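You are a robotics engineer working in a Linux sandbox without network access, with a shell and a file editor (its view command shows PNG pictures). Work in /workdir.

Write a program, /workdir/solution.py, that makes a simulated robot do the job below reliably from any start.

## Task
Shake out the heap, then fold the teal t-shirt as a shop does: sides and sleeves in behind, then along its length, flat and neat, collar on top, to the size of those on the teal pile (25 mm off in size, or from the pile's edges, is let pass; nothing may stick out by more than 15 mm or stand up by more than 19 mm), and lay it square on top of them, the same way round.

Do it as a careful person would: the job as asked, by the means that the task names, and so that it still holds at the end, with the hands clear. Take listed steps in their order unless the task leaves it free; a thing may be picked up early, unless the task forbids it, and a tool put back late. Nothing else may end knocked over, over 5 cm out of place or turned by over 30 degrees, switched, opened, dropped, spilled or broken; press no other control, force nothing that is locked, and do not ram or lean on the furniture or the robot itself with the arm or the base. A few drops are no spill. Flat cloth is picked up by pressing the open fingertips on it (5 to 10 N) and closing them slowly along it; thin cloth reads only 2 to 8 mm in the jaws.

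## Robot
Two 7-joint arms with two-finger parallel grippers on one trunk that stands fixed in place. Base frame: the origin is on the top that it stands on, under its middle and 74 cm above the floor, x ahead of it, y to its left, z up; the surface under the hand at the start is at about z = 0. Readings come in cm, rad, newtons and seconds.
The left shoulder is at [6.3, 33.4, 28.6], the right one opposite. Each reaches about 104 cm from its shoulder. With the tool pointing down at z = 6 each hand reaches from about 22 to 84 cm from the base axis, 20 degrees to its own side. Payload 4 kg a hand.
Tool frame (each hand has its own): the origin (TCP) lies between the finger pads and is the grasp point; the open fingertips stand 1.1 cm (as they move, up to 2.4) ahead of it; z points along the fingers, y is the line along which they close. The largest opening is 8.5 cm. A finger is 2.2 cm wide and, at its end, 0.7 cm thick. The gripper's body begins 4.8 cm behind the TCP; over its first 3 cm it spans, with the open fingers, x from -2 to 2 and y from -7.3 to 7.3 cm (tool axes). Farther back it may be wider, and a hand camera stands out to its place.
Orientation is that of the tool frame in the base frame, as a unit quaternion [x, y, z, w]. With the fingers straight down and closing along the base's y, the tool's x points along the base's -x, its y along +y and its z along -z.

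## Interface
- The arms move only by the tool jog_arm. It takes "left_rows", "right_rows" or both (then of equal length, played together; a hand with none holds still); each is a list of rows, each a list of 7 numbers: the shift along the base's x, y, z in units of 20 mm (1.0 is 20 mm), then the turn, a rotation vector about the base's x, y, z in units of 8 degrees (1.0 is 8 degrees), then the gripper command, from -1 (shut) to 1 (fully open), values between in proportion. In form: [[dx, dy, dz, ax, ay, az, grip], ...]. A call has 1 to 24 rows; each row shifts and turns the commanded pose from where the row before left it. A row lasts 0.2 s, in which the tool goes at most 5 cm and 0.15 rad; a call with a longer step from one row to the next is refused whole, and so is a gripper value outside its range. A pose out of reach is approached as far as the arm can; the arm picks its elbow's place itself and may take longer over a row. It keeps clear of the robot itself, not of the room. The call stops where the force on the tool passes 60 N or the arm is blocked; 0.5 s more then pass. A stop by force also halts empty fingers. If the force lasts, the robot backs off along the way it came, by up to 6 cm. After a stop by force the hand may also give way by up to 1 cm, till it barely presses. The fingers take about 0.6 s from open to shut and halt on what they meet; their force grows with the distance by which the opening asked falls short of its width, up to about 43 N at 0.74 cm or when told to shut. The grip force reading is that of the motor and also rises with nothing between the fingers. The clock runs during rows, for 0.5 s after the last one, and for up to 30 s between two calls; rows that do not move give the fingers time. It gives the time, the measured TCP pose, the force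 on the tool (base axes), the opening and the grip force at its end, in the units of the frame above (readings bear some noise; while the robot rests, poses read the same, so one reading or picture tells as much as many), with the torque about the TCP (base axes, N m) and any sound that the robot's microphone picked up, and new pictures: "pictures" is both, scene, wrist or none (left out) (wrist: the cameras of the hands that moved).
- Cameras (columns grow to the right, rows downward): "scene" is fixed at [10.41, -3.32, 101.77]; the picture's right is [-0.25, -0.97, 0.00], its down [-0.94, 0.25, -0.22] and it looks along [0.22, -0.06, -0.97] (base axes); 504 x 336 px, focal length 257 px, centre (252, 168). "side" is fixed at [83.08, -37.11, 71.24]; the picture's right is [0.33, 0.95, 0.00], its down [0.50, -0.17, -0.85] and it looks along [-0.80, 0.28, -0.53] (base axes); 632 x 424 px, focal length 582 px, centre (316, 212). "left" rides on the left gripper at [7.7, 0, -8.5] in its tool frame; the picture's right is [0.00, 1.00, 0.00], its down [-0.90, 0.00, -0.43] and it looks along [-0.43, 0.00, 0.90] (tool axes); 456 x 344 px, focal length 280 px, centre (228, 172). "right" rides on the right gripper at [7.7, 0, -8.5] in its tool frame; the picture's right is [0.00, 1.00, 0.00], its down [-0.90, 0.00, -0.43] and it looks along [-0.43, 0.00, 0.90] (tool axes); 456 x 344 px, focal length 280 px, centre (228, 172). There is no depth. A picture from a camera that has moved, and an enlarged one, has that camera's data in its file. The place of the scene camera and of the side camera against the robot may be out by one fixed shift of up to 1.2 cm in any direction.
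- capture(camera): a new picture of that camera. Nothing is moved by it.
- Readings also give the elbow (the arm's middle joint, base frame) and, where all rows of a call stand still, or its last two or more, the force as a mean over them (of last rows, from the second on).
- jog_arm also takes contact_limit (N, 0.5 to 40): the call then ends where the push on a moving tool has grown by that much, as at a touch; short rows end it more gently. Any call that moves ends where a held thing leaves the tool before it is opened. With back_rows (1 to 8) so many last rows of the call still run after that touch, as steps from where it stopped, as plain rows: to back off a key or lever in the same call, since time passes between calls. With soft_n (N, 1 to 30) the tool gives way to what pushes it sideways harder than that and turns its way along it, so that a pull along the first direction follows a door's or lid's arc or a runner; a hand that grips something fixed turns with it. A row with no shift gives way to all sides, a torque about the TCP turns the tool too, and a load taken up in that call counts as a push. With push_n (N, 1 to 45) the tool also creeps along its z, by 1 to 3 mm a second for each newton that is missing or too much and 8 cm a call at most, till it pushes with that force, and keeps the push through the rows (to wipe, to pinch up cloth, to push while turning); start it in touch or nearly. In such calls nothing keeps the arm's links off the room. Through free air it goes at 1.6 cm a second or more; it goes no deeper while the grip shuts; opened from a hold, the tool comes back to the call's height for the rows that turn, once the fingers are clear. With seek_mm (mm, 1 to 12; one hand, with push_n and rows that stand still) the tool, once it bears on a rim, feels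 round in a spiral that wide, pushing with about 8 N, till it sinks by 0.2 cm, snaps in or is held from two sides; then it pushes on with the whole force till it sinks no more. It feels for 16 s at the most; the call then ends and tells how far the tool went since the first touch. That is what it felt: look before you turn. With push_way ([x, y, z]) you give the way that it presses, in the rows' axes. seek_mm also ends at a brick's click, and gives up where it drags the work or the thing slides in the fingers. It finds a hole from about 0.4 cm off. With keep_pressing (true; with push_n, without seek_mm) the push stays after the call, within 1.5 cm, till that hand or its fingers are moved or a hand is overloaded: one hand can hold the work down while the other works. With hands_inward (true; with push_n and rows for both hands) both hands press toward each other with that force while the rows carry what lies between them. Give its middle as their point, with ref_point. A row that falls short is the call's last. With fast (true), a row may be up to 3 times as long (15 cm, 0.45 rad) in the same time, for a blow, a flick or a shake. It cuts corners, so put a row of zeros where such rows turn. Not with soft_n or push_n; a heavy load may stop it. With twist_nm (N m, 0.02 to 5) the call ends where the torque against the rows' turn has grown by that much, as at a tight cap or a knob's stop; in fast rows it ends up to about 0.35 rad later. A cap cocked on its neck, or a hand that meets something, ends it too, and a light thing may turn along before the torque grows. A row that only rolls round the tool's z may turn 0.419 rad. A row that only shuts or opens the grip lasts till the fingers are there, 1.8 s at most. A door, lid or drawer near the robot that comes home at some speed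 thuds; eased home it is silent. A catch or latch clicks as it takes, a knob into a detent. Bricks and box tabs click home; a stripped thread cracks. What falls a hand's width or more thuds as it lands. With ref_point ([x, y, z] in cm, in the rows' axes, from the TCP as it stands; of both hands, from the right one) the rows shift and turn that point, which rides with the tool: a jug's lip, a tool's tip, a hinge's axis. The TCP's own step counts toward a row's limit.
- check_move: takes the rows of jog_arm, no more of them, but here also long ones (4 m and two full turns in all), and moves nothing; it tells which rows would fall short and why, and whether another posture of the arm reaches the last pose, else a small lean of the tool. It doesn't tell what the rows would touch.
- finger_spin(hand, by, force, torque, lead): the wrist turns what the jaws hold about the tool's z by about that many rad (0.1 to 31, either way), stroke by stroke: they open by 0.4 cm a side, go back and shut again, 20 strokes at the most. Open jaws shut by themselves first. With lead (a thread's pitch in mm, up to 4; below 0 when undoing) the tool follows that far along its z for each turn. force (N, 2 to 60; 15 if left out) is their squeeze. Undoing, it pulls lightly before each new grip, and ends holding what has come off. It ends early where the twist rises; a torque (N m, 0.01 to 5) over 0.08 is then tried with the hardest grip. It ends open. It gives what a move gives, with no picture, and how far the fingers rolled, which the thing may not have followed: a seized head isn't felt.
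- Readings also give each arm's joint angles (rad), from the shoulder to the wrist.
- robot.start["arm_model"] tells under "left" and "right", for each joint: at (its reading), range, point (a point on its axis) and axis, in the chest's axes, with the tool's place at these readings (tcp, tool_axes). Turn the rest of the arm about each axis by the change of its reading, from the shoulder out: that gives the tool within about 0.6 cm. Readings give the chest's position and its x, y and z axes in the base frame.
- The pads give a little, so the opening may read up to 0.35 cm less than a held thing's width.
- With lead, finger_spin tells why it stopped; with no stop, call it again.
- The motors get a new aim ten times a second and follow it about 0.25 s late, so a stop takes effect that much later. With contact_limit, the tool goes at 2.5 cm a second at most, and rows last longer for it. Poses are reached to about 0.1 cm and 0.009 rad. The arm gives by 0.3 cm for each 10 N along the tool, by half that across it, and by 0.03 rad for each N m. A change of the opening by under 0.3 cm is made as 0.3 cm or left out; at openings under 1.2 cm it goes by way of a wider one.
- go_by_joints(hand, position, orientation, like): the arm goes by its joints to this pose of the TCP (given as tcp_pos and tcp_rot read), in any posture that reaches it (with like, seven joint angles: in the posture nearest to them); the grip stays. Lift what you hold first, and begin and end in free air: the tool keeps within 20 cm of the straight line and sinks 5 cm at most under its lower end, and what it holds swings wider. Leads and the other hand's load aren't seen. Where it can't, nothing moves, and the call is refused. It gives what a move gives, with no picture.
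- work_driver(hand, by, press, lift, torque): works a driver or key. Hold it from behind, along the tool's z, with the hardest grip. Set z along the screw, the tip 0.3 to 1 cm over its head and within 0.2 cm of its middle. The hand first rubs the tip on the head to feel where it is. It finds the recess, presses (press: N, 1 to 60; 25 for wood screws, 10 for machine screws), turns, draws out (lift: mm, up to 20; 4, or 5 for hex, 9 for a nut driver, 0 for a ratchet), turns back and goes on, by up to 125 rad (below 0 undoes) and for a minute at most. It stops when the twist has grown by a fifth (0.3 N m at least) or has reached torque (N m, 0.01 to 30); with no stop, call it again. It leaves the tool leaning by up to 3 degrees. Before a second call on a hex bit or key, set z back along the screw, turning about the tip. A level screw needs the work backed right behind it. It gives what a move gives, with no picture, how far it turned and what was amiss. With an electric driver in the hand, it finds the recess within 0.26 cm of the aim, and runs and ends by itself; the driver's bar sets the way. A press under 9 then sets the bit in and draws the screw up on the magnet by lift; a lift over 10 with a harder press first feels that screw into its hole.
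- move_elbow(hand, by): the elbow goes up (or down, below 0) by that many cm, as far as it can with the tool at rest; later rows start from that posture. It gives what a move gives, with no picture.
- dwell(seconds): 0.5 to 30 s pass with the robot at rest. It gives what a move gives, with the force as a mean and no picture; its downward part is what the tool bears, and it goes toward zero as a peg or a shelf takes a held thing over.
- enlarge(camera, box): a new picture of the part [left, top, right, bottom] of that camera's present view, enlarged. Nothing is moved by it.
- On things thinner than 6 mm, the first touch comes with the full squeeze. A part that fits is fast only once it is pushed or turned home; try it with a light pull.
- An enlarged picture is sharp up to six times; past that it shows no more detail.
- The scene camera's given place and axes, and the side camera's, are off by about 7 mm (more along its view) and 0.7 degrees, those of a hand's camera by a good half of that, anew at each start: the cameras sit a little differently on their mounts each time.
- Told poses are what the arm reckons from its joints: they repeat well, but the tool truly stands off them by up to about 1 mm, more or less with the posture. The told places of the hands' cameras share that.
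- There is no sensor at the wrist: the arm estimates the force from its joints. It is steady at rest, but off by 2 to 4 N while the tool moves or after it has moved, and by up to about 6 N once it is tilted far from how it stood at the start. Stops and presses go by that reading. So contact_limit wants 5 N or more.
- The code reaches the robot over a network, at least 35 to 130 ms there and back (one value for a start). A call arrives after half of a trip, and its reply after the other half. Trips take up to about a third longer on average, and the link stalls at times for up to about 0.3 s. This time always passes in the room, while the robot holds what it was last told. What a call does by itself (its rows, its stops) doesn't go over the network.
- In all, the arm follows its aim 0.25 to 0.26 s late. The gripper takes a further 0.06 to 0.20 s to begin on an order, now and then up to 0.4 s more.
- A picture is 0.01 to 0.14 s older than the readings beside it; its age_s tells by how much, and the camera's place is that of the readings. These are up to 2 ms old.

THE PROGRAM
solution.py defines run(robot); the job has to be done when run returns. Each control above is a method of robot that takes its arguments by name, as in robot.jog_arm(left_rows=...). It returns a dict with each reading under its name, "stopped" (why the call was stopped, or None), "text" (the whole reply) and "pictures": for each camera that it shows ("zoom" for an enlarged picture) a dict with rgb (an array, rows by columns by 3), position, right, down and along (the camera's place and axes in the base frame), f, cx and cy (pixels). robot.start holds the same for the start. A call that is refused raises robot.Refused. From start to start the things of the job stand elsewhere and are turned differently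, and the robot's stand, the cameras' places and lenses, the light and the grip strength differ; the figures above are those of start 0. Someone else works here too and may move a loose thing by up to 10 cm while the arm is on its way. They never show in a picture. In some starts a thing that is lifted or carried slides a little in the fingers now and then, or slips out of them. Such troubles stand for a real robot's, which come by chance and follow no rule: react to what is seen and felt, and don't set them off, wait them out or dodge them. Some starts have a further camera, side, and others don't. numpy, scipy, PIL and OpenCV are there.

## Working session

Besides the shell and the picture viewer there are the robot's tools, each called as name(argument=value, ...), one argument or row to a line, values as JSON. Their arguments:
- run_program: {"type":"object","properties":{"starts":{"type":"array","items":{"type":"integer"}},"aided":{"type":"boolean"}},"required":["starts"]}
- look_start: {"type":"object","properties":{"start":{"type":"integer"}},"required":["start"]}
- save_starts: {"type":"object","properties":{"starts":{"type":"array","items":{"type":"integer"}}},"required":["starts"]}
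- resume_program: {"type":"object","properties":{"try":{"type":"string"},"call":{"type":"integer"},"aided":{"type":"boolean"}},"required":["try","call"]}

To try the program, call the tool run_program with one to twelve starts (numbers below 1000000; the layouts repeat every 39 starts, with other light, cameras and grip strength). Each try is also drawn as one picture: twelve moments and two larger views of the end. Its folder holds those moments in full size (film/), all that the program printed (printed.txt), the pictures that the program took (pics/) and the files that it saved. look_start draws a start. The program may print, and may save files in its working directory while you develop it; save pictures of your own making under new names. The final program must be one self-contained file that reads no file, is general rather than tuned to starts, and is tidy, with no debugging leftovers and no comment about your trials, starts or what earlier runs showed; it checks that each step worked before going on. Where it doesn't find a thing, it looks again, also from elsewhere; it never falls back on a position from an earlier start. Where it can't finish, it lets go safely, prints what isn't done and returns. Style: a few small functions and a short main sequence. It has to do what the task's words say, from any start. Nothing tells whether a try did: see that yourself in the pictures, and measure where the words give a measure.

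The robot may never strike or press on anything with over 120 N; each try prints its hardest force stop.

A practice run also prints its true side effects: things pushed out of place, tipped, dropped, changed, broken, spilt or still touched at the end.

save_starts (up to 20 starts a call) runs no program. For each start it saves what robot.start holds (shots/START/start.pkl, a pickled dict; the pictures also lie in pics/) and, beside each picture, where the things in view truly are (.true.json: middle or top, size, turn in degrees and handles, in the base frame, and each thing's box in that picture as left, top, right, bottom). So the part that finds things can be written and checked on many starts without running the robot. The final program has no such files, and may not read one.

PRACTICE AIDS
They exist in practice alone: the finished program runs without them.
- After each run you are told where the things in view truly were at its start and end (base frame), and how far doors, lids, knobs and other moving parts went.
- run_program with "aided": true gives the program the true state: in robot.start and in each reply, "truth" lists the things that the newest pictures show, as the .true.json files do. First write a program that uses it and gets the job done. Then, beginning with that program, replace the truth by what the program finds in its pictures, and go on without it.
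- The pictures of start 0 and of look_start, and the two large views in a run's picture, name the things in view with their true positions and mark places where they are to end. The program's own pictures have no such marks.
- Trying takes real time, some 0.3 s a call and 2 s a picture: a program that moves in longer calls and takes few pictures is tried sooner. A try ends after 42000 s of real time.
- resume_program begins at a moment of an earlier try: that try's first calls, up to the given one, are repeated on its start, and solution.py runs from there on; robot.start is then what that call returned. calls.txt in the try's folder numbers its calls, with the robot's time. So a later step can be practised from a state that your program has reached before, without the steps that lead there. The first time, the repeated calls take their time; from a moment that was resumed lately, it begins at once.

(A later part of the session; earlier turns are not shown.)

```bash
cd /workdir; cat src/dev.py src/plan.py; head -c 600 src/ident.py; cat tools/build.sh; cat tools/rp.py; cat tools/fake.py; cat tools/stereo.py
```

```text
# ================================================================ development only
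import sys, time, pickle
V = SimpleNamespace()
def L(*a):
    with open("log.txt", "a") as f: print(*a, file=f)
def fmt(x):
    if isinstance(x, SimpleNamespace): return "{" + " ".join(f"{k}={fmt(v)}" for k, v in vars(x).items()) + "}"
    try: return str(np.round(np.asarray(x, float), 2 if np.ndim(x) == 0 else 1).tolist())
    except Exception: return str(x)
def note(tag, **k):
    L("##", tag, " ".join(f"{a}={fmt(b)}" for a, b in k.items()))
    if tag == "pile":
        L("## true", [(t["centre"], t["yaw"]) for t in SPY.piles or []])
        k["pile"].top = float(np.clip(k["pile"].top, 3.5, 4.3))
class Spy:
    def __init__(s, robot):
        s.r = robot; s.start = robot.start; s.Refused = robot.Refused; s.n = 0; s.t0 = time.time(); s.truth = None; s.piles = None; s.tag = None; s.last = robot.start
    def __getattr__(s, name):
        def call(**k):
            fr, st = sys._getframe(1), []
            while fr and fr.f_code.co_name not in ("run", "do_job"):
                st.append(fr.f_code.co_name); fr = fr.f_back
            st = [x for x in st[::-1] if x not in ("jog", "picture")]
            r = getattr(s.r, name)(**k); s.n += 1
            T = r.get("truth") or []
            for t in T:
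                if t["name"] == "teal t-shirt": s.truth = t
            P = [t for t in T if t["name"].startswith("folded")]
            if P: s.piles = P
            if name in ("capture", "enlarge"):
                tag = (s.tag or "-".join(st[:2])) + "_" + k["camera"]
                pic = r["pictures"]["zoom" if name == "enlarge" else k["camera"]]
                if not getattr(s.r, "dry", 0):
                    pickle.dump(dict(pic=pic, truth=s.truth, piles=s.piles, state={a: b for a, b in s.last.items() if a not in ("pictures", "text")}), open(f"p{s.n:03d}_{tag}.pkl", "wb"))
                t = s.truth
                L(f"{s.n} PIC {tag}", *([t["own_corners"], "neck", t["neck"], "open", t["lies_open"], "top", t["top_z"], "box", t["corners"]] if t else []))
            else:
                s.last = r
                L(f"{s.n} {'/'.join(st)} t={r['t']} real={time.time()-s.t0:.0f}", *[f"| {r[h+'_tcp_pos']} F{r[h+'_force']} w{r[h+'_width']}/{r[h+'_grasp_force']}" for h in HANDS], "STOP " + r["stopped"] if r.get("stopped") else "")
            return r
        return call
def peek(tag, cams=("scene", "side")):
    SPY.tag = tag
    for c in cams:
        try: SPY.capture(camera=c)
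        except SPY.Refused: pass
    SPY.tag = None
def inspect(arms, pile, tag):
    m = pile.middle
    arms.move({"right": ([42, -25, 35], 10, 1), "left": ([42, m[1] + 4, 35], 0, 1)})
    for i, dx in enumerate((-4, 8)):
        SPY.tag = f"{tag}{i}"; arms.look("left", [m[0] + dx, m[1], 50], [m[0] - 6 + dx / 3, m[1], 0])
    peek(tag, ("side",))
    arms.move({"right": ([m[0] + 2, m[1] - 44, 26], tool([0, 0.5, -1], [0, -1, 0]))})
    SPY.tag = tag + "low"; arms.look("right", [m[0] + 2, m[1] - 46, 11], [m[0], m[1], 2], [0, 0, -1]); SPY.tag = None
    arms.move({"right": ([42, -25, 35], -20, 1)})
def after(arms, pile, places):
    inspect(arms, pile, "end")
    half = np.linalg.norm(places["left"] - places["right"]) / 2; at = (places["left"] + places["right"]) / 2
    e = way(pile.heading); at = at + (2 if V.kind == "V" else -2) * e
    if V.post == "pat":
        arms.move({h: (p, r, grip_for(3)) for h, (p, r) in abreast(at, 18, pile.heading, half).items()})
        for d in (0, 5 if V.kind == "V" else -5):
            arms.move(abreast(at + d * e, pile.top + 9, pile.heading, half), abreast(at + d * e, pile.top + 4.5, pile.heading, half), step=3)
            arms.jog({h: [[0] * 6 + [grip_for(3)]] * 4 for h in HANDS}, may_stop=True, push_n=8, push_way=[0, 0, -1])
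            arms.move({h: (arms.pos(h) + 7 * UP,) for h in HANDS})
    elif V.post == "stroke":
        arms.move({h: (p, r, grip_for(7)) for h, (p, r) in abreast(at, 22, pile.heading, 8, 90).items()})
        arms.move(abreast(at, pile.top + 3.3, pile.heading, 8, 90), step=3)
        arms.move(abreast(at, pile.top + 3.0, pile.heading, 14, 90), abreast(at, pile.top + 12, pile.heading, 15, 90), step=1.5)
    else: return
    arms.move({h: (arms.pos(h) + 10 * UP,) for h in HANDS})
    inspect(arms, pile, "post")
def run(robot):
    global SPY
    SPY = Spy(robot); sid = ident(robot)
    vars(V).update(DEFAULT); vars(V).update(PLAN.get(sid, {})); L("start", sid, vars(V))
    try: do_job(SPY)
    except Trouble as e:
        L("TROUBLE", e); print("trouble", e); peek("trouble")
DEFAULT = dict(xmax=20, width=27.5, ridge=5.0, lean=25, kind="V", half=9.5, u0=7, cam=0, pitch=0, opening=5.0, spread=0, post="pat")
PLAN = {
 0: dict(),
 8: dict(pitch=35, spread=5, post="stroke", lean=0),
 1: dict(half=8.2, u0=8.5, pitch=35, spread=5, ridge=4.0),
 13: dict(half=0, u0=6, pitch=35),
 19: dict(half=10, u0=6.5, opening=3.5, spread=5, ridge=4.0),
 7: dict(half=10, u0=5.5, cam=90, opening=6.5, lean=0),
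 23: dict(half=0, u0=6.5, opening=6.5, post="stroke"),
 30: dict(half=9, u0=7.5, pitch=35, opening=4, post="stroke", ridge=4.0),
 25: dict(kind="E", xmax=25, half=8.3, cam=0),
 6: dict(kind="E", xmax=25, half=9.4, cam=90, ridge=4.0, post="stroke"),
 21: dict(kind="E", xmax=25, half=9.5, cam=0, opening=6, spread=5),
 36: dict(kind="E", xmax=25, half=10, cam=90, opening=4, lean=0),
}
TAB = {0: [45.85, 3.22, 42.8, -45.82], 1: [43.41, 15.15, 43.07, -16.12], 2: [36.86, 39.98, 37.59, 1.73], 3: [43.07, 33.29, 36.89, -7.21], 4: [43.82, 13.88, 49.22, -23.18], 5: [49.42, 37.08, 45.38, -7.46], 6: [42.96, 43.7, 45.31, -8.19], 7: [41.95, 18.85, 43.34, -15.34], 8: [45.74, 4.85, 39.75, -23.18], 9: [54.08, 5.15, 47.2, -26.95], 10: [54.32, 1.07, 42.46, -49.26], 11: [45.81, -3.98, 42.53, -46.04], 12: [43.65, 14.51, 43.44, -15.19], 13: [54.33, -2.36, 51.03, -52.29], 14: [45.88, -2.32, 44.43, -46.37], 15: [39.38, 23.8, 37.31, -4.86], 16: [40.93, 20.89, 48.79, -24.1], 17: [42.51, 17.5, 48.9,cd /workdir; cat src/core.py src/arms.py src/main.py src/dev.py src/ident.py src/plan.py > solution.py
import sys,glob,os,re,json; sys.path.insert(0,os.path.dirname(__file__))
from common import *
def pics(run,sid):
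    d=f'/workdir/runs/{int(run):03d}_start{sid}'
    files=sorted(f for f in glob.glob(d+'/pics/*.png') if not os.path.basename(f).startswith('000'))
    files.sort(key=lambda f:int(os.path.basename(f).split('_')[0]))
    lines=[l for l in open(d+'/log.txt') if ' PIC ' in l]
    out=[]
    for f,l in zip(files,lines):
        m=re.match(r'(\d+) PIC (\S+) ?(.*)',l.strip()); t=None
        if m.group(3):
            mm=re.match(r'(\[\[.*?\]\]) neck (\[.*?\]) open (\S+) top (\S+) box (\[\[.*\]\])',m.group(3))
            if mm: t=dict(own_corners=json.loads(mm.group(1)),neck=json.loads(mm.group(2)),open=float(mm.group(3)),top=float(mm.group(4)),box=json.loads(mm.group(5)))
        out.append((m.group(2),f,t))
    return out
def sids(run): return sorted(int(f.split('start')[-1]) for f in glob.glob(f'/workdir/runs/{int(run):03d}_start*'))
if __name__=='__main__':
    # rp.py out ncol scale mode run sids(,|all) tagregex
    out,n,sc,mode,run,ss,pat=sys.argv[1],int(sys.argv[2]),float(sys.argv[3]),sys.argv[4],sys.argv[5],sys.argv[6],sys.argv[7]
    ims=[]
    for sid in (sids(run) if ss=='all' else ss.split(',')):
        for tag,f,t in pics(run,sid):
            if not re.search(pat,tag): continue
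            c=load(f); pts=(t['own_corners']+[t['neck']]) if t else []
            if mode=='ortho':
                res=0.25/sc; im=ortho(c,0,85,-75,35,res); uv=[((35-p[1])/res,(85-p[0])/res) for p in pts]; im=grid(im,85,35,res)
            else:
                k=sc*456/c['rgb'].shape[1]
                im=np.ascontiguousarray(cv2.resize(c['rgb'],None,fx=k,fy=k,interpolation=cv2.INTER_AREA if k<1 else cv2.INTER_CUBIC)); uv=[project(c,p)*k for p in pts]
            for i,p in enumerate(uv):
                if np.abs(p).max()<3000: cv2.circle(im,(int(p[0]),int(p[1])),2,[(255,0,0),(255,128,0),(255,0,255),(80,80,255),(255,255,255)][i],-1)
            cv2.putText(im,f"{sid} {tag} top={t['top'] if t else ''}",(3,14),0,0.45,(255,255,0),1)
            ims.append(im)
    save(out,tile(ims,n))
"""kinematic dry run with schematic pictures: checks that code runs, poses have margin and arms keep apart"""
import sys,pickle,numpy as np,os,json,glob,cv2
sys.path.insert(0,'/workdir/tools'); from common import project
from scipy.spatial.transform import Rotation as Rot
os.makedirs('/tmp/dry',exist_ok=True)
src=open('/workdir/solution.py').read()
LIM = np.array([3.05, 2.19, 3.05, 2.53, 3.05, 2.04, 3.05])
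def layout(sid):
    T={'p':dict(centre={8:[48,37],25:[42,36]}.get(sid),yaw=88)}
    for f in glob.glob(f'/workdir/shots/{sid}/pics/*.true.json'):
        for t in json.load(open(f))['things']:
            if t['name']=='teal t-shirt': T['s']=t
            elif t['name'].startswith('folded') and t['centre'][2]>2: T['p']=t
    return T
def balls(h,p,R):
    q=G['posture'](h,p,R); s=G['SIDE'][h]; M=R.as_matrix(); p=np.array(p); S=np.array([6,33*s,28.57]); az=-s*q[0]
    E=S+42.08*np.array([np.sin(q[1])*np.cos(az),np.sin(q[1])*np.sin(az),np.cos(q[1])]); W=p-30.95*M[:,2]
    o=[(a+(b-a)*t,r) for a,b,r in ((S*[1,1,0],S,4.6),(S,E,5.5),(E,W,4.8),(W,p-8*M[:,2],4.6)) for t in np.linspace(0,1,10)]
    o+=[(p+M@[7.7,0,-9.5],3),(p,1.5),(p+M@[0,4.5,-6],2.5),(p+M@[0,-4.5,-6],2.5)]
    return np.array([x[0] for x in o]),np.array([x[1] for x in o])
def stack():
    fr,st=sys._getframe(1),[]
    while fr: st.append(fr.f_code.co_name); fr=fr.f_back
    return st
TOP=[(2,-9.7),(0,-7.7),(1.7,-4.5),(2.2,0),(1.7,4.5),(0,7.7),(2,9.7)]
HALF=[(6.8,20.8),(17.3,36),(29.8,29.6),(28.4,24.3),(67.5,22.7)]
MIR=lambda l:[(u,-v) for u,v in l[::-1]]
class R:
    dry=1
    class Refused(Exception): pass
    def __init__(s,sid):
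        s.start=pickle.load(open(f'/workdir/shots/{sid}/start.pkl','rb')); s.s=dict(s.start); s.t=0; s.bad={}; T=layout(sid)
        s.p=np.array(T['p']['centre'][:2]); s.yaw=T['p']['yaw']-90; s.far=57+5*np.ceil((s.p[0]-37.5)/5)
        s.heap=np.array(T['s']['centre'][:2]); s.tip=np.array(T['s']['own_corners'][2][:2]); s.rel={}; s.stage='heap'
    def out(s): s.s=dict(s.s,t=round(s.t,1)); return s.s
    def flag(s,k,v,info):
        st=stack(); i=max(i for i,x in enumerate(st) if x in('do_job',)); k=('/'.join(st[i-1:i-3:-1]),k)
        if k not in s.bad or v<s.bad[k][0]: s.bad[k]=(round(float(v),2),info)
    def chk(s):
        B={}
        for h in ('left','right'):
            p,R=s.s[h+'_tcp_pos'],Rot.from_quat(s.s[h+'_tcp_rot']); q=G['posture'](h,p,R); m=min((LIM-abs(q)).min(),q[3]-0.3); s.s[h+'_joint angles']=q.tolist()
            if s.t>7 and not m>0.03: s.flag('lim '+h,m if m==m else -9,(np.round(p).tolist(),np.round(q,1).tolist()))
            B[h]=balls(h,p,R); c,r=B[h]; g=(np.hypot(c[:,0],c[:,1])-r-np.where(c[:,2]<8,7,3)).min()
            if s.t>7 and g<3: s.flag('pole '+h,g,np.round(p).tolist())
            g=(c[30:41,2]-r[30:41]).min()
            if g<1: s.flag('table '+h,g,np.round(p).tolist())
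        g=(np.linalg.norm(B['left'][0][:,None]-B['right'][0],axis=2)-B['left'][1][:,None]-B['right'][1]); ij=np.unravel_index(g.argmin(),g.shape); g=g.min()
        if g<3 and s.t>7: s.flag('arms',g,[np.round(s.s[h+'_tcp_pos']).tolist() for h in B]+[int(i) for i in ij])
    def go_by_joints(s,hand,position,orientation,like=None):
        s.s=dict(s.s); s.s[hand+'_tcp_pos']=position; s.s[hand+'_tcp_rot']=orientation; s.t+=4; s.chk(); return s.out()
    def jog_arm(s,**k):
        s.s=dict(s.s); n=max(len(k.get(h+'_rows') or []) for h in ('left','right')); assert 0<n<=24
        if 'contact_limit' in k: n=n*5//9
        for i in range(n):
            for h in ('left','right'):
                rows=k.get(h+'_rows')
                if not rows: continue
                r=np.array(rows[i]); f=3 if k.get('fast') else 1
                assert np.linalg.norm(r[:3])*2<=5*f and np.radians(np.linalg.norm(r[3:6])*8)<=0.15*f and -1<=r[6]<=1,r
                s.s[h+'_tcp_pos']=(np.array(s.s[h+'_tcp_pos'])+2*r[:3]).round(3).tolist()
                s.s[h+'_tcp_rot']=(Rot.from_rotvec(np.radians(8*r[3:6]))*Rot.from_quat(s.s[h+'_tcp_rot'])).as_quat().tolist()
                if s.s[h+'_width']<=0.4 and r[6]>-0.9:
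                    st=stack(); p=np.array(s.s[h+'_tcp_pos'][:2])
                    for name in ('lift_heap','lay_diagonal','spread','fold_sides','fold_length'):
                        if name in st: s.stage=name; s.rel[h]=p; break
                s.s[h+'_width']=max(0.4,(r[6]+1)*4.25)
            s.chk()
        s.t+=0.5+0.2*n; return s.out()
    def capture(s,camera):
        if camera not in('left','right'): return dict(s.out(),pictures={camera:None})
        R_=Rot.from_quat(s.s[camera+'_tcp_rot']); p=np.array(s.s[camera+'_tcp_pos'])
        c=dict(position=p+R_.apply([7.7,0,-8.5]),right=R_.apply([0,1,0]),down=R_.apply([-0.9023,0,-0.4311]),along=R_.apply([-0.4311,0,0.9023]),f=280,cx=228,cy=172)
        im=np.full((344,456,3),(70,55,30),np.uint8); way=G['way']; TEAL=(40,125,130); YEL=(220,190,70)
        def poly(P,col):
            P=np.array(P,float); P=np.concatenate([a+(b-a)*np.linspace(0,1,20)[:,None] for a,b in zip(P,np.roll(P,-1,0))]); P=P[(P-c['position'])@c['along']>2]
            if len(P)>2: cv2.fillPoly(im,[np.int32(np.clip(project(c,P),-4000,4000)*8-4)],col,shift=3)
        def shirt(O,h,out,z):
            f=lambda l:[np.r_[O[:2],z]+u*way(h)+v*way(h+90) for u,v in l]
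            poly(f(out),TEAL); poly(f([(24,-8),(28.5,-8),(28.5,8),(24,8)]),YEL)
        poly([(-10,s.p[1]-97,0),(s.far,s.p[1]-97,0),(s.far,s.p[1]+25,0),(-10,s.p[1]+25,0)],(190,190,180))
        shirt(s.p-18.6*way(s.yaw)[:2],s.yaw,TOP+[(4,14.3),(37.2,14.3),(37.2,-14.3),(4,-14.3)],3.9)
        L=np.array(s.s['left_tcp_pos'])
        if 'catch_lowest' in stack(): poly([L,L+[9,0,-40],L+[6,0,-62],L+[1,0,-76],L+[-8,0,-55],L+[-7,0,-30]],TEAL)
        elif s.stage in('heap','lift_heap'):
            tip,m=(s.tip,s.heap) if s.stage=='heap' else (s.rel['right']+[-1,2],s.rel['right']+[12,-22])
            a=G['bearing'](tip-m); poly([np.r_[tip,0]]+[np.r_[m,0]+11*way(a+t) for t in range(30,340,20)],TEAL)
        elif s.stage=='lay_diagonal': shirt(s.rel['left']+[-21,-10.5],-39,TOP+HALF+MIR(HALF),0.3)
        elif s.stage=='spread': shirt(s.rel['left']+[20,8],-92,TOP+HALF+[(67.5,-22.7),(6.8,-21)],0.3)
        elif s.stage=='fold_sides': shirt(s.rel['left']+[-11.5,6],-90,TOP+[(4,13.7),(67.5,13.7),(67.5,-13.7),(4,-13.7)],0.3)
        return dict(s.out(),pictures={camera:dict(c,rgb=im)})
    def dwell(s,seconds): s.t+=seconds; return s.out()
os.chdir('/tmp/dry')
for sid in map(int,sys.argv[1:]):
    open('log.txt','w'); G={}; exec(src,G); r=R(sid); G['run'](r); print('start',sid,'time',round(r.t),r.stage)
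    for k,v in r.bad.items(): print('   ',k,v)
import sys,os; sys.path.insert(0,os.path.dirname(__file__))
from common import *
from scipy import ndimage
def teal(rgb):
    r,g,b=cv2.split(cv2.GaussianBlur(rgb.astype(np.float32),(0,0),0.9)+1.5)
    return ndimage.binary_fill_holes(ndimage.binary_opening((r<0.7*g)&(b>0.72*g)&(b<1.5*g)))
def heights(cams,m,half=(26,22),res=0.2,zs=np.arange(-1,12,0.2),win=5):
    x0,x1,y0,y1=m[0]-half[0],m[0]+half[0],m[1]-half[1],m[1]+half[1]
    G=[]
    for c in cams:
        g=np.log(c['rgb'].astype(np.float32).sum(2)+10); g=cv2.GaussianBlur(g,(0,0),0.7)-cv2.GaussianBlur(g,(0,0),2.5)
        g/=np.sqrt(cv2.GaussianBlur(g*g,(0,0),3))+1e-4
        G.append(dict(c,rgb=g))
    M=[dict(c,rgb=teal(c['rgb']).astype(np.float32)) for c in cams]
    S=[]
    for z in zs:
        o=[ortho(g,x0,x1,y0,y1,res,z) for g in G]
        S.append(np.mean([cv2.GaussianBlur(o[i]*o[j],(0,0),win) for i in range(len(o)) for j in range(i)],0))
    S=ndimage.gaussian_filter1d(np.array(S),1,axis=0); k=S.argmax(0); Z=zs[k]; q=S.max(0)
    Z=ndimage.median_filter(Z,5)
    xs=np.arange(x1,x0,-res); ys=np.arange(y1,y0,-res); X,Y=np.meshgrid(xs,ys,indexing='ij')
    P=np.stack([X,Y,Z],-1); ok=q>0.22
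    for mm in M:
        uv=project(mm,P).astype(np.float32)-0.5; ok&=cv2.remap(mm['rgb'],uv[...,0],uv[...,1],cv2.INTER_LINEAR)>0.5
    return Z,ok,q
def show(Z,ok,lo=3,hi=10):
    im=cv2.applyColorMap(np.uint8(np.clip((Z-lo)/(hi-lo),0,1)*255),cv2.COLORMAP_TURBO)[...,::-1].copy(); im[~ok]=0; return im
if __name__=='__main__':
    import rp
    ims=[]
    for sid,m in ((0,(36.9,24.4)),(13,(48,19)),(23,(51,19))):
        P={t:(load(f),tr) for t,f,tr in rp.pics(8,sid)}
        cams=[P['end0_left'][0],P['end1_left'][0]]; m=[cams[0]['position'][0]+4,cams[0]['position'][1]]
        Z,ok,q=heights(cams,m); print(sid,np.percentile(Z[ok],[5,25,50,75,95,99]).round(1),P['end0_left'][1]['top'],q[ok].mean())
        ims+= [show(Z,ok),ortho(cams[1],m[0]-26,m[0]+26,m[1]-22,m[1]+22,0.2,7)]
    save('/tmp/a.png',cv2.resize(tile(ims,6),None,fx=1.3,fy=1.3))
```

```bash
cd /workdir/runs; ls; ls 008_start7 008_start7/film | head -40; grep -n "fold_length" 008_start7/log.txt | cut -c1-220; grep -n "fold_length" 008_start30/log.txt | cut -c1-220; tail -32 008_start7/calls.txt | cut -c1-200
```

```text
002_start1
004_start0
005_start1
005_start16
005_start30
006_start0
006_start1
006_start12
006_start16
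006_start23
006_start28
006_start3
006_start34
006_start5
006_start6
006_start7
006_start9
007_start0
007_start1
007_start12
007_start16
007_start23
007_start28
007_start3
007_start34
007_start5
007_start6
007_start7
007_start9
008_start0
008_start1
008_start13
008_start19
008_start21
008_start23
008_start25
008_start30
008_start36
008_start6
008_start7
008_start8
008_start7:
calls.txt
film
film.png
log.txt
pics
printed.txt
solution.py

008_start7/film:
00_0s.png
01_22s.png
02_46s.png
03_66s.png
04_84s.png
05_107s.png
06_143s.png
07_161s.png
08_184s.png
09_203s.png
10_221s.png
11_261s.png
81:73 fold_length/pinch/move t=182.6 real=2073 | [52.61, 1.3, 10.16] F[-0.3, 0.9, 1.2] w6.48/0.0 | [32.74, 1.15, 10.17] F[-0.3, -1.4, 1.9] w6.53/0.1 
82:74 fold_length/pinch/move t=183.8 real=2078 | [52.59, 1.23, 3.19] F[-0.6, -1.4, 1.0] w6.48/0.1 | [32.49, 1.15, 3.16] F[1.2, -0.5, 1.1] w6.53/0.2 
83:75 fold_length/pinch t=193.0 real=2242 | [52.64, 1.09, 2.97] F[-0.3, 0.5, 7.3] w0.43/30.3 | [32.54, 1.26, 3.03] F[0.3, 0.2, 6.9] w0.67/12.2 
84:76 fold_length/pinch/set_grip t=194.0 real=2262 | [52.64, 1.09, 2.97] F[-0.4, 0.5, 7.4] w0.43/31.4 | [32.54, 1.26, 3.03] F[0.3, 0.2, 7.0] w0.67/12.7 
85:77 fold_length/move t=200.0 real=2360 | [46.68, 7.09, 70.55] F[1.8, 1.1, 0.6] w0.41/31.0 | [42.03, -12.51, 70.76] F[1.5, 0.5, 1.3] w0.6/10.0 
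88:80 fold_length/move t=202.8 real=2399 | [38.13, 31.79, 69.77] F[1.2, 0.0, -2.0] w0.41/30.6 | [38.85, 10.05, 69.73] F[-0.2, 1.3, -1.0] w0.6/9.9 
91:83 fold_length/move t=203.9 real=2414 | [37.69, 33.64, 68.74] F[1.5, -4.8, -0.5] w0.41/31.1 | [38.73, 10.38, 69.75] F[0.8, 5.1, -1.2] w0.6/9.4 
94:86 fold_length/move t=205.1 real=2432 | [40.2, 34.81, 64.03] F[1.5, -5.7, -0.3] w0.41/30.7 | [40.07, 11.25, 67.32] F[1.2, 6.4, -0.4] w0.6/8.8 
95:87 fold_length/move t=206.7 real=2454 | [35.49, 34.32, 52.18] F[0.7, -5.7, 1.8] w0.41/30.8 | [35.46, 10.67, 55.49] F[3.0, 5.8, 0.4] w0.6/9.3 
98:90 fold_length/release/set_grip t=209.5 real=2488 | [35.5, 34.33, 52.13] F[1.8, 1.7, -1.2] w2.52/0.0 | [35.44, 10.63, 55.48] F[1.1, 0.4, -0.2] w2.47/0.0 
99:91 fold_length/release/move t=215.5 real=2494 | [31.45, 34.15, 58.09] F[1.5, -0.1, -0.6] w2.52/0.2 | [31.62, 9.99, 61.45] F[0.5, 1.5, 0.4] w2.47/0.0 
100:92 fold_length/release/move t=217.0 real=2495 | [31.5, 33.91, 68.11] F[2.5, 2.1, -0.4] w2.52/0.1 | [31.46, 10.22, 71.55] F[1.6, 0.0, 0.6] w2.47/0.1 
80:72 fold_length/pinch/move t=168.4 real=1853 | [50.14, -1.99, 10.51] F[1.5, -1.2, 1.2] w4.0/0.0 | [32.22, -2.33, 10.44] F[2.1, -0.9, 2.2] w3.96/0.0 
81:73 fold_length/pinch/move t=170.4 real=1869 | [50.37, -2.01, 3.54] F[2.0, -0.3, -1.3] w4.0/0.0 | [32.24, -2.41, 3.33] F[0.9, -0.9, 2.8] w3.96/0.0 
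82:74 fold_length/pinch t=182.2 real=2068 | [50.36, -2.03, 2.98] F[1.6, -0.2, 7.2] w0.68/14.4 | [32.49, -2.36, 2.97] F[2.9, -1.6, 6.5] w0.71/6.6 
83:75 fold_length/pinch/set_grip t=183.2 real=2085 | [50.36, -2.03, 2.98] F[1.6, -0.2, 7.1] w0.68/14.7 | [32.49, -2.36, 2.97] F[2.8, -1.5, 6.7] w0.71/6.8 
84:76 fold_length/move t=188.4 real=2161 | [46.08, 2.61, 68.66] F[1.0, -1.7, -1.5] w0.44/37.7 | [41.73, -14.91, 68.67] F[2.8, 0.2, -2.2] w0.27/37.9 
87:79 fold_length/move t=190.3 real=2188 | [44.0, 19.82, 68.12] F[1.3, -6.3, 1.1] w0.44/37.8 | [40.64, 0.05, 68.21] F[1.8, 1.8, -2.0] w0.27/37.4 
90:82 fold_length/move t=191.4 real=2202 | [43.75, 22.07, 67.5] F[-0.1, -11.4, 2.0] w0.48/37.8 | [40.63, 1.11, 68.25] F[4.5, 8.0, -1.7] w0.27/37.5 
93:85 fold_length/move t=192.6 real=2218 | [46.1, 24.0, 63.01] F[-2.9, -11.2, 1.1] w0.48/38.0 | [42.79, 3.06, 64.44] F[5.0, 9.7, -2.9] w0.27/37.7 
94:86 fold_length/move t=194.3 real=2239 | [40.24, 24.85, 50.0] F[-1.8, -11.6, 1.1] w0.48/37.9 | [36.78, 3.87, 51.45] F[4.7, 9.7, -0.7] w0.27/37.9 
97:89 fold_length/release/set_grip t=196.9 real=2277 | [40.14, 24.61, 49.94] F[-0.2, -0.9, 2.2] w4.05/0.0 | [36.71, 4.23, 51.5] F[3.0, 1.3, 0.0] w3.96/0.0 
98:90 fold_length/release/move t=202.1 real=2288 | [40.36, 25.35, 55.94] F[1.1, 0.1, 0.2] w4.05/0.0 | [36.94, 3.36, 57.4] F[2.2, 0.6, -1.1] w3.96/0.0 
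99:91 fold_length/release/move t=203.6 real=2289 | [40.17, 24.61, 65.92] F[-0.3, 0.2, 0.8] w4.05/0.1 | [36.71, 4.2, 67.54] F[2.5, -1.5, -1.9] w3.96/0.1 
89 206.9 s capture
90 209.5 s jog_arm
91 215.5 s jog_arm
92 217.0 s jog_arm
93 220.6 s jog_arm
94 223.2 s jog_arm
95 223.3 s capture
96 226.0 s jog_arm
97 226.1 s capture
98 226.2 s capture
99 229.4 s jog_arm
100 230.8 s jog_arm
101 230.9 s capture
102 233.7 s jog_arm
103 236.1 s jog_arm
104 237.5 s jog_arm
105 238.9 s jog_arm
106 240.1 s jog_arm
107 241.5 s jog_arm
108 242.9 s jog_arm
109 243.9 s jog_arm
110 245.3 s jog_arm
111 247.8 s jog_arm
112 250.4 s jog_arm
113 250.5 s capture
114 252.7 s jog_arm
115 252.8 s capture
116 252.9 s capture
117 256.1 s jog_arm
118 257.6 s jog_arm
119 257.7 s capture
120 260.6 s jog_arm
```

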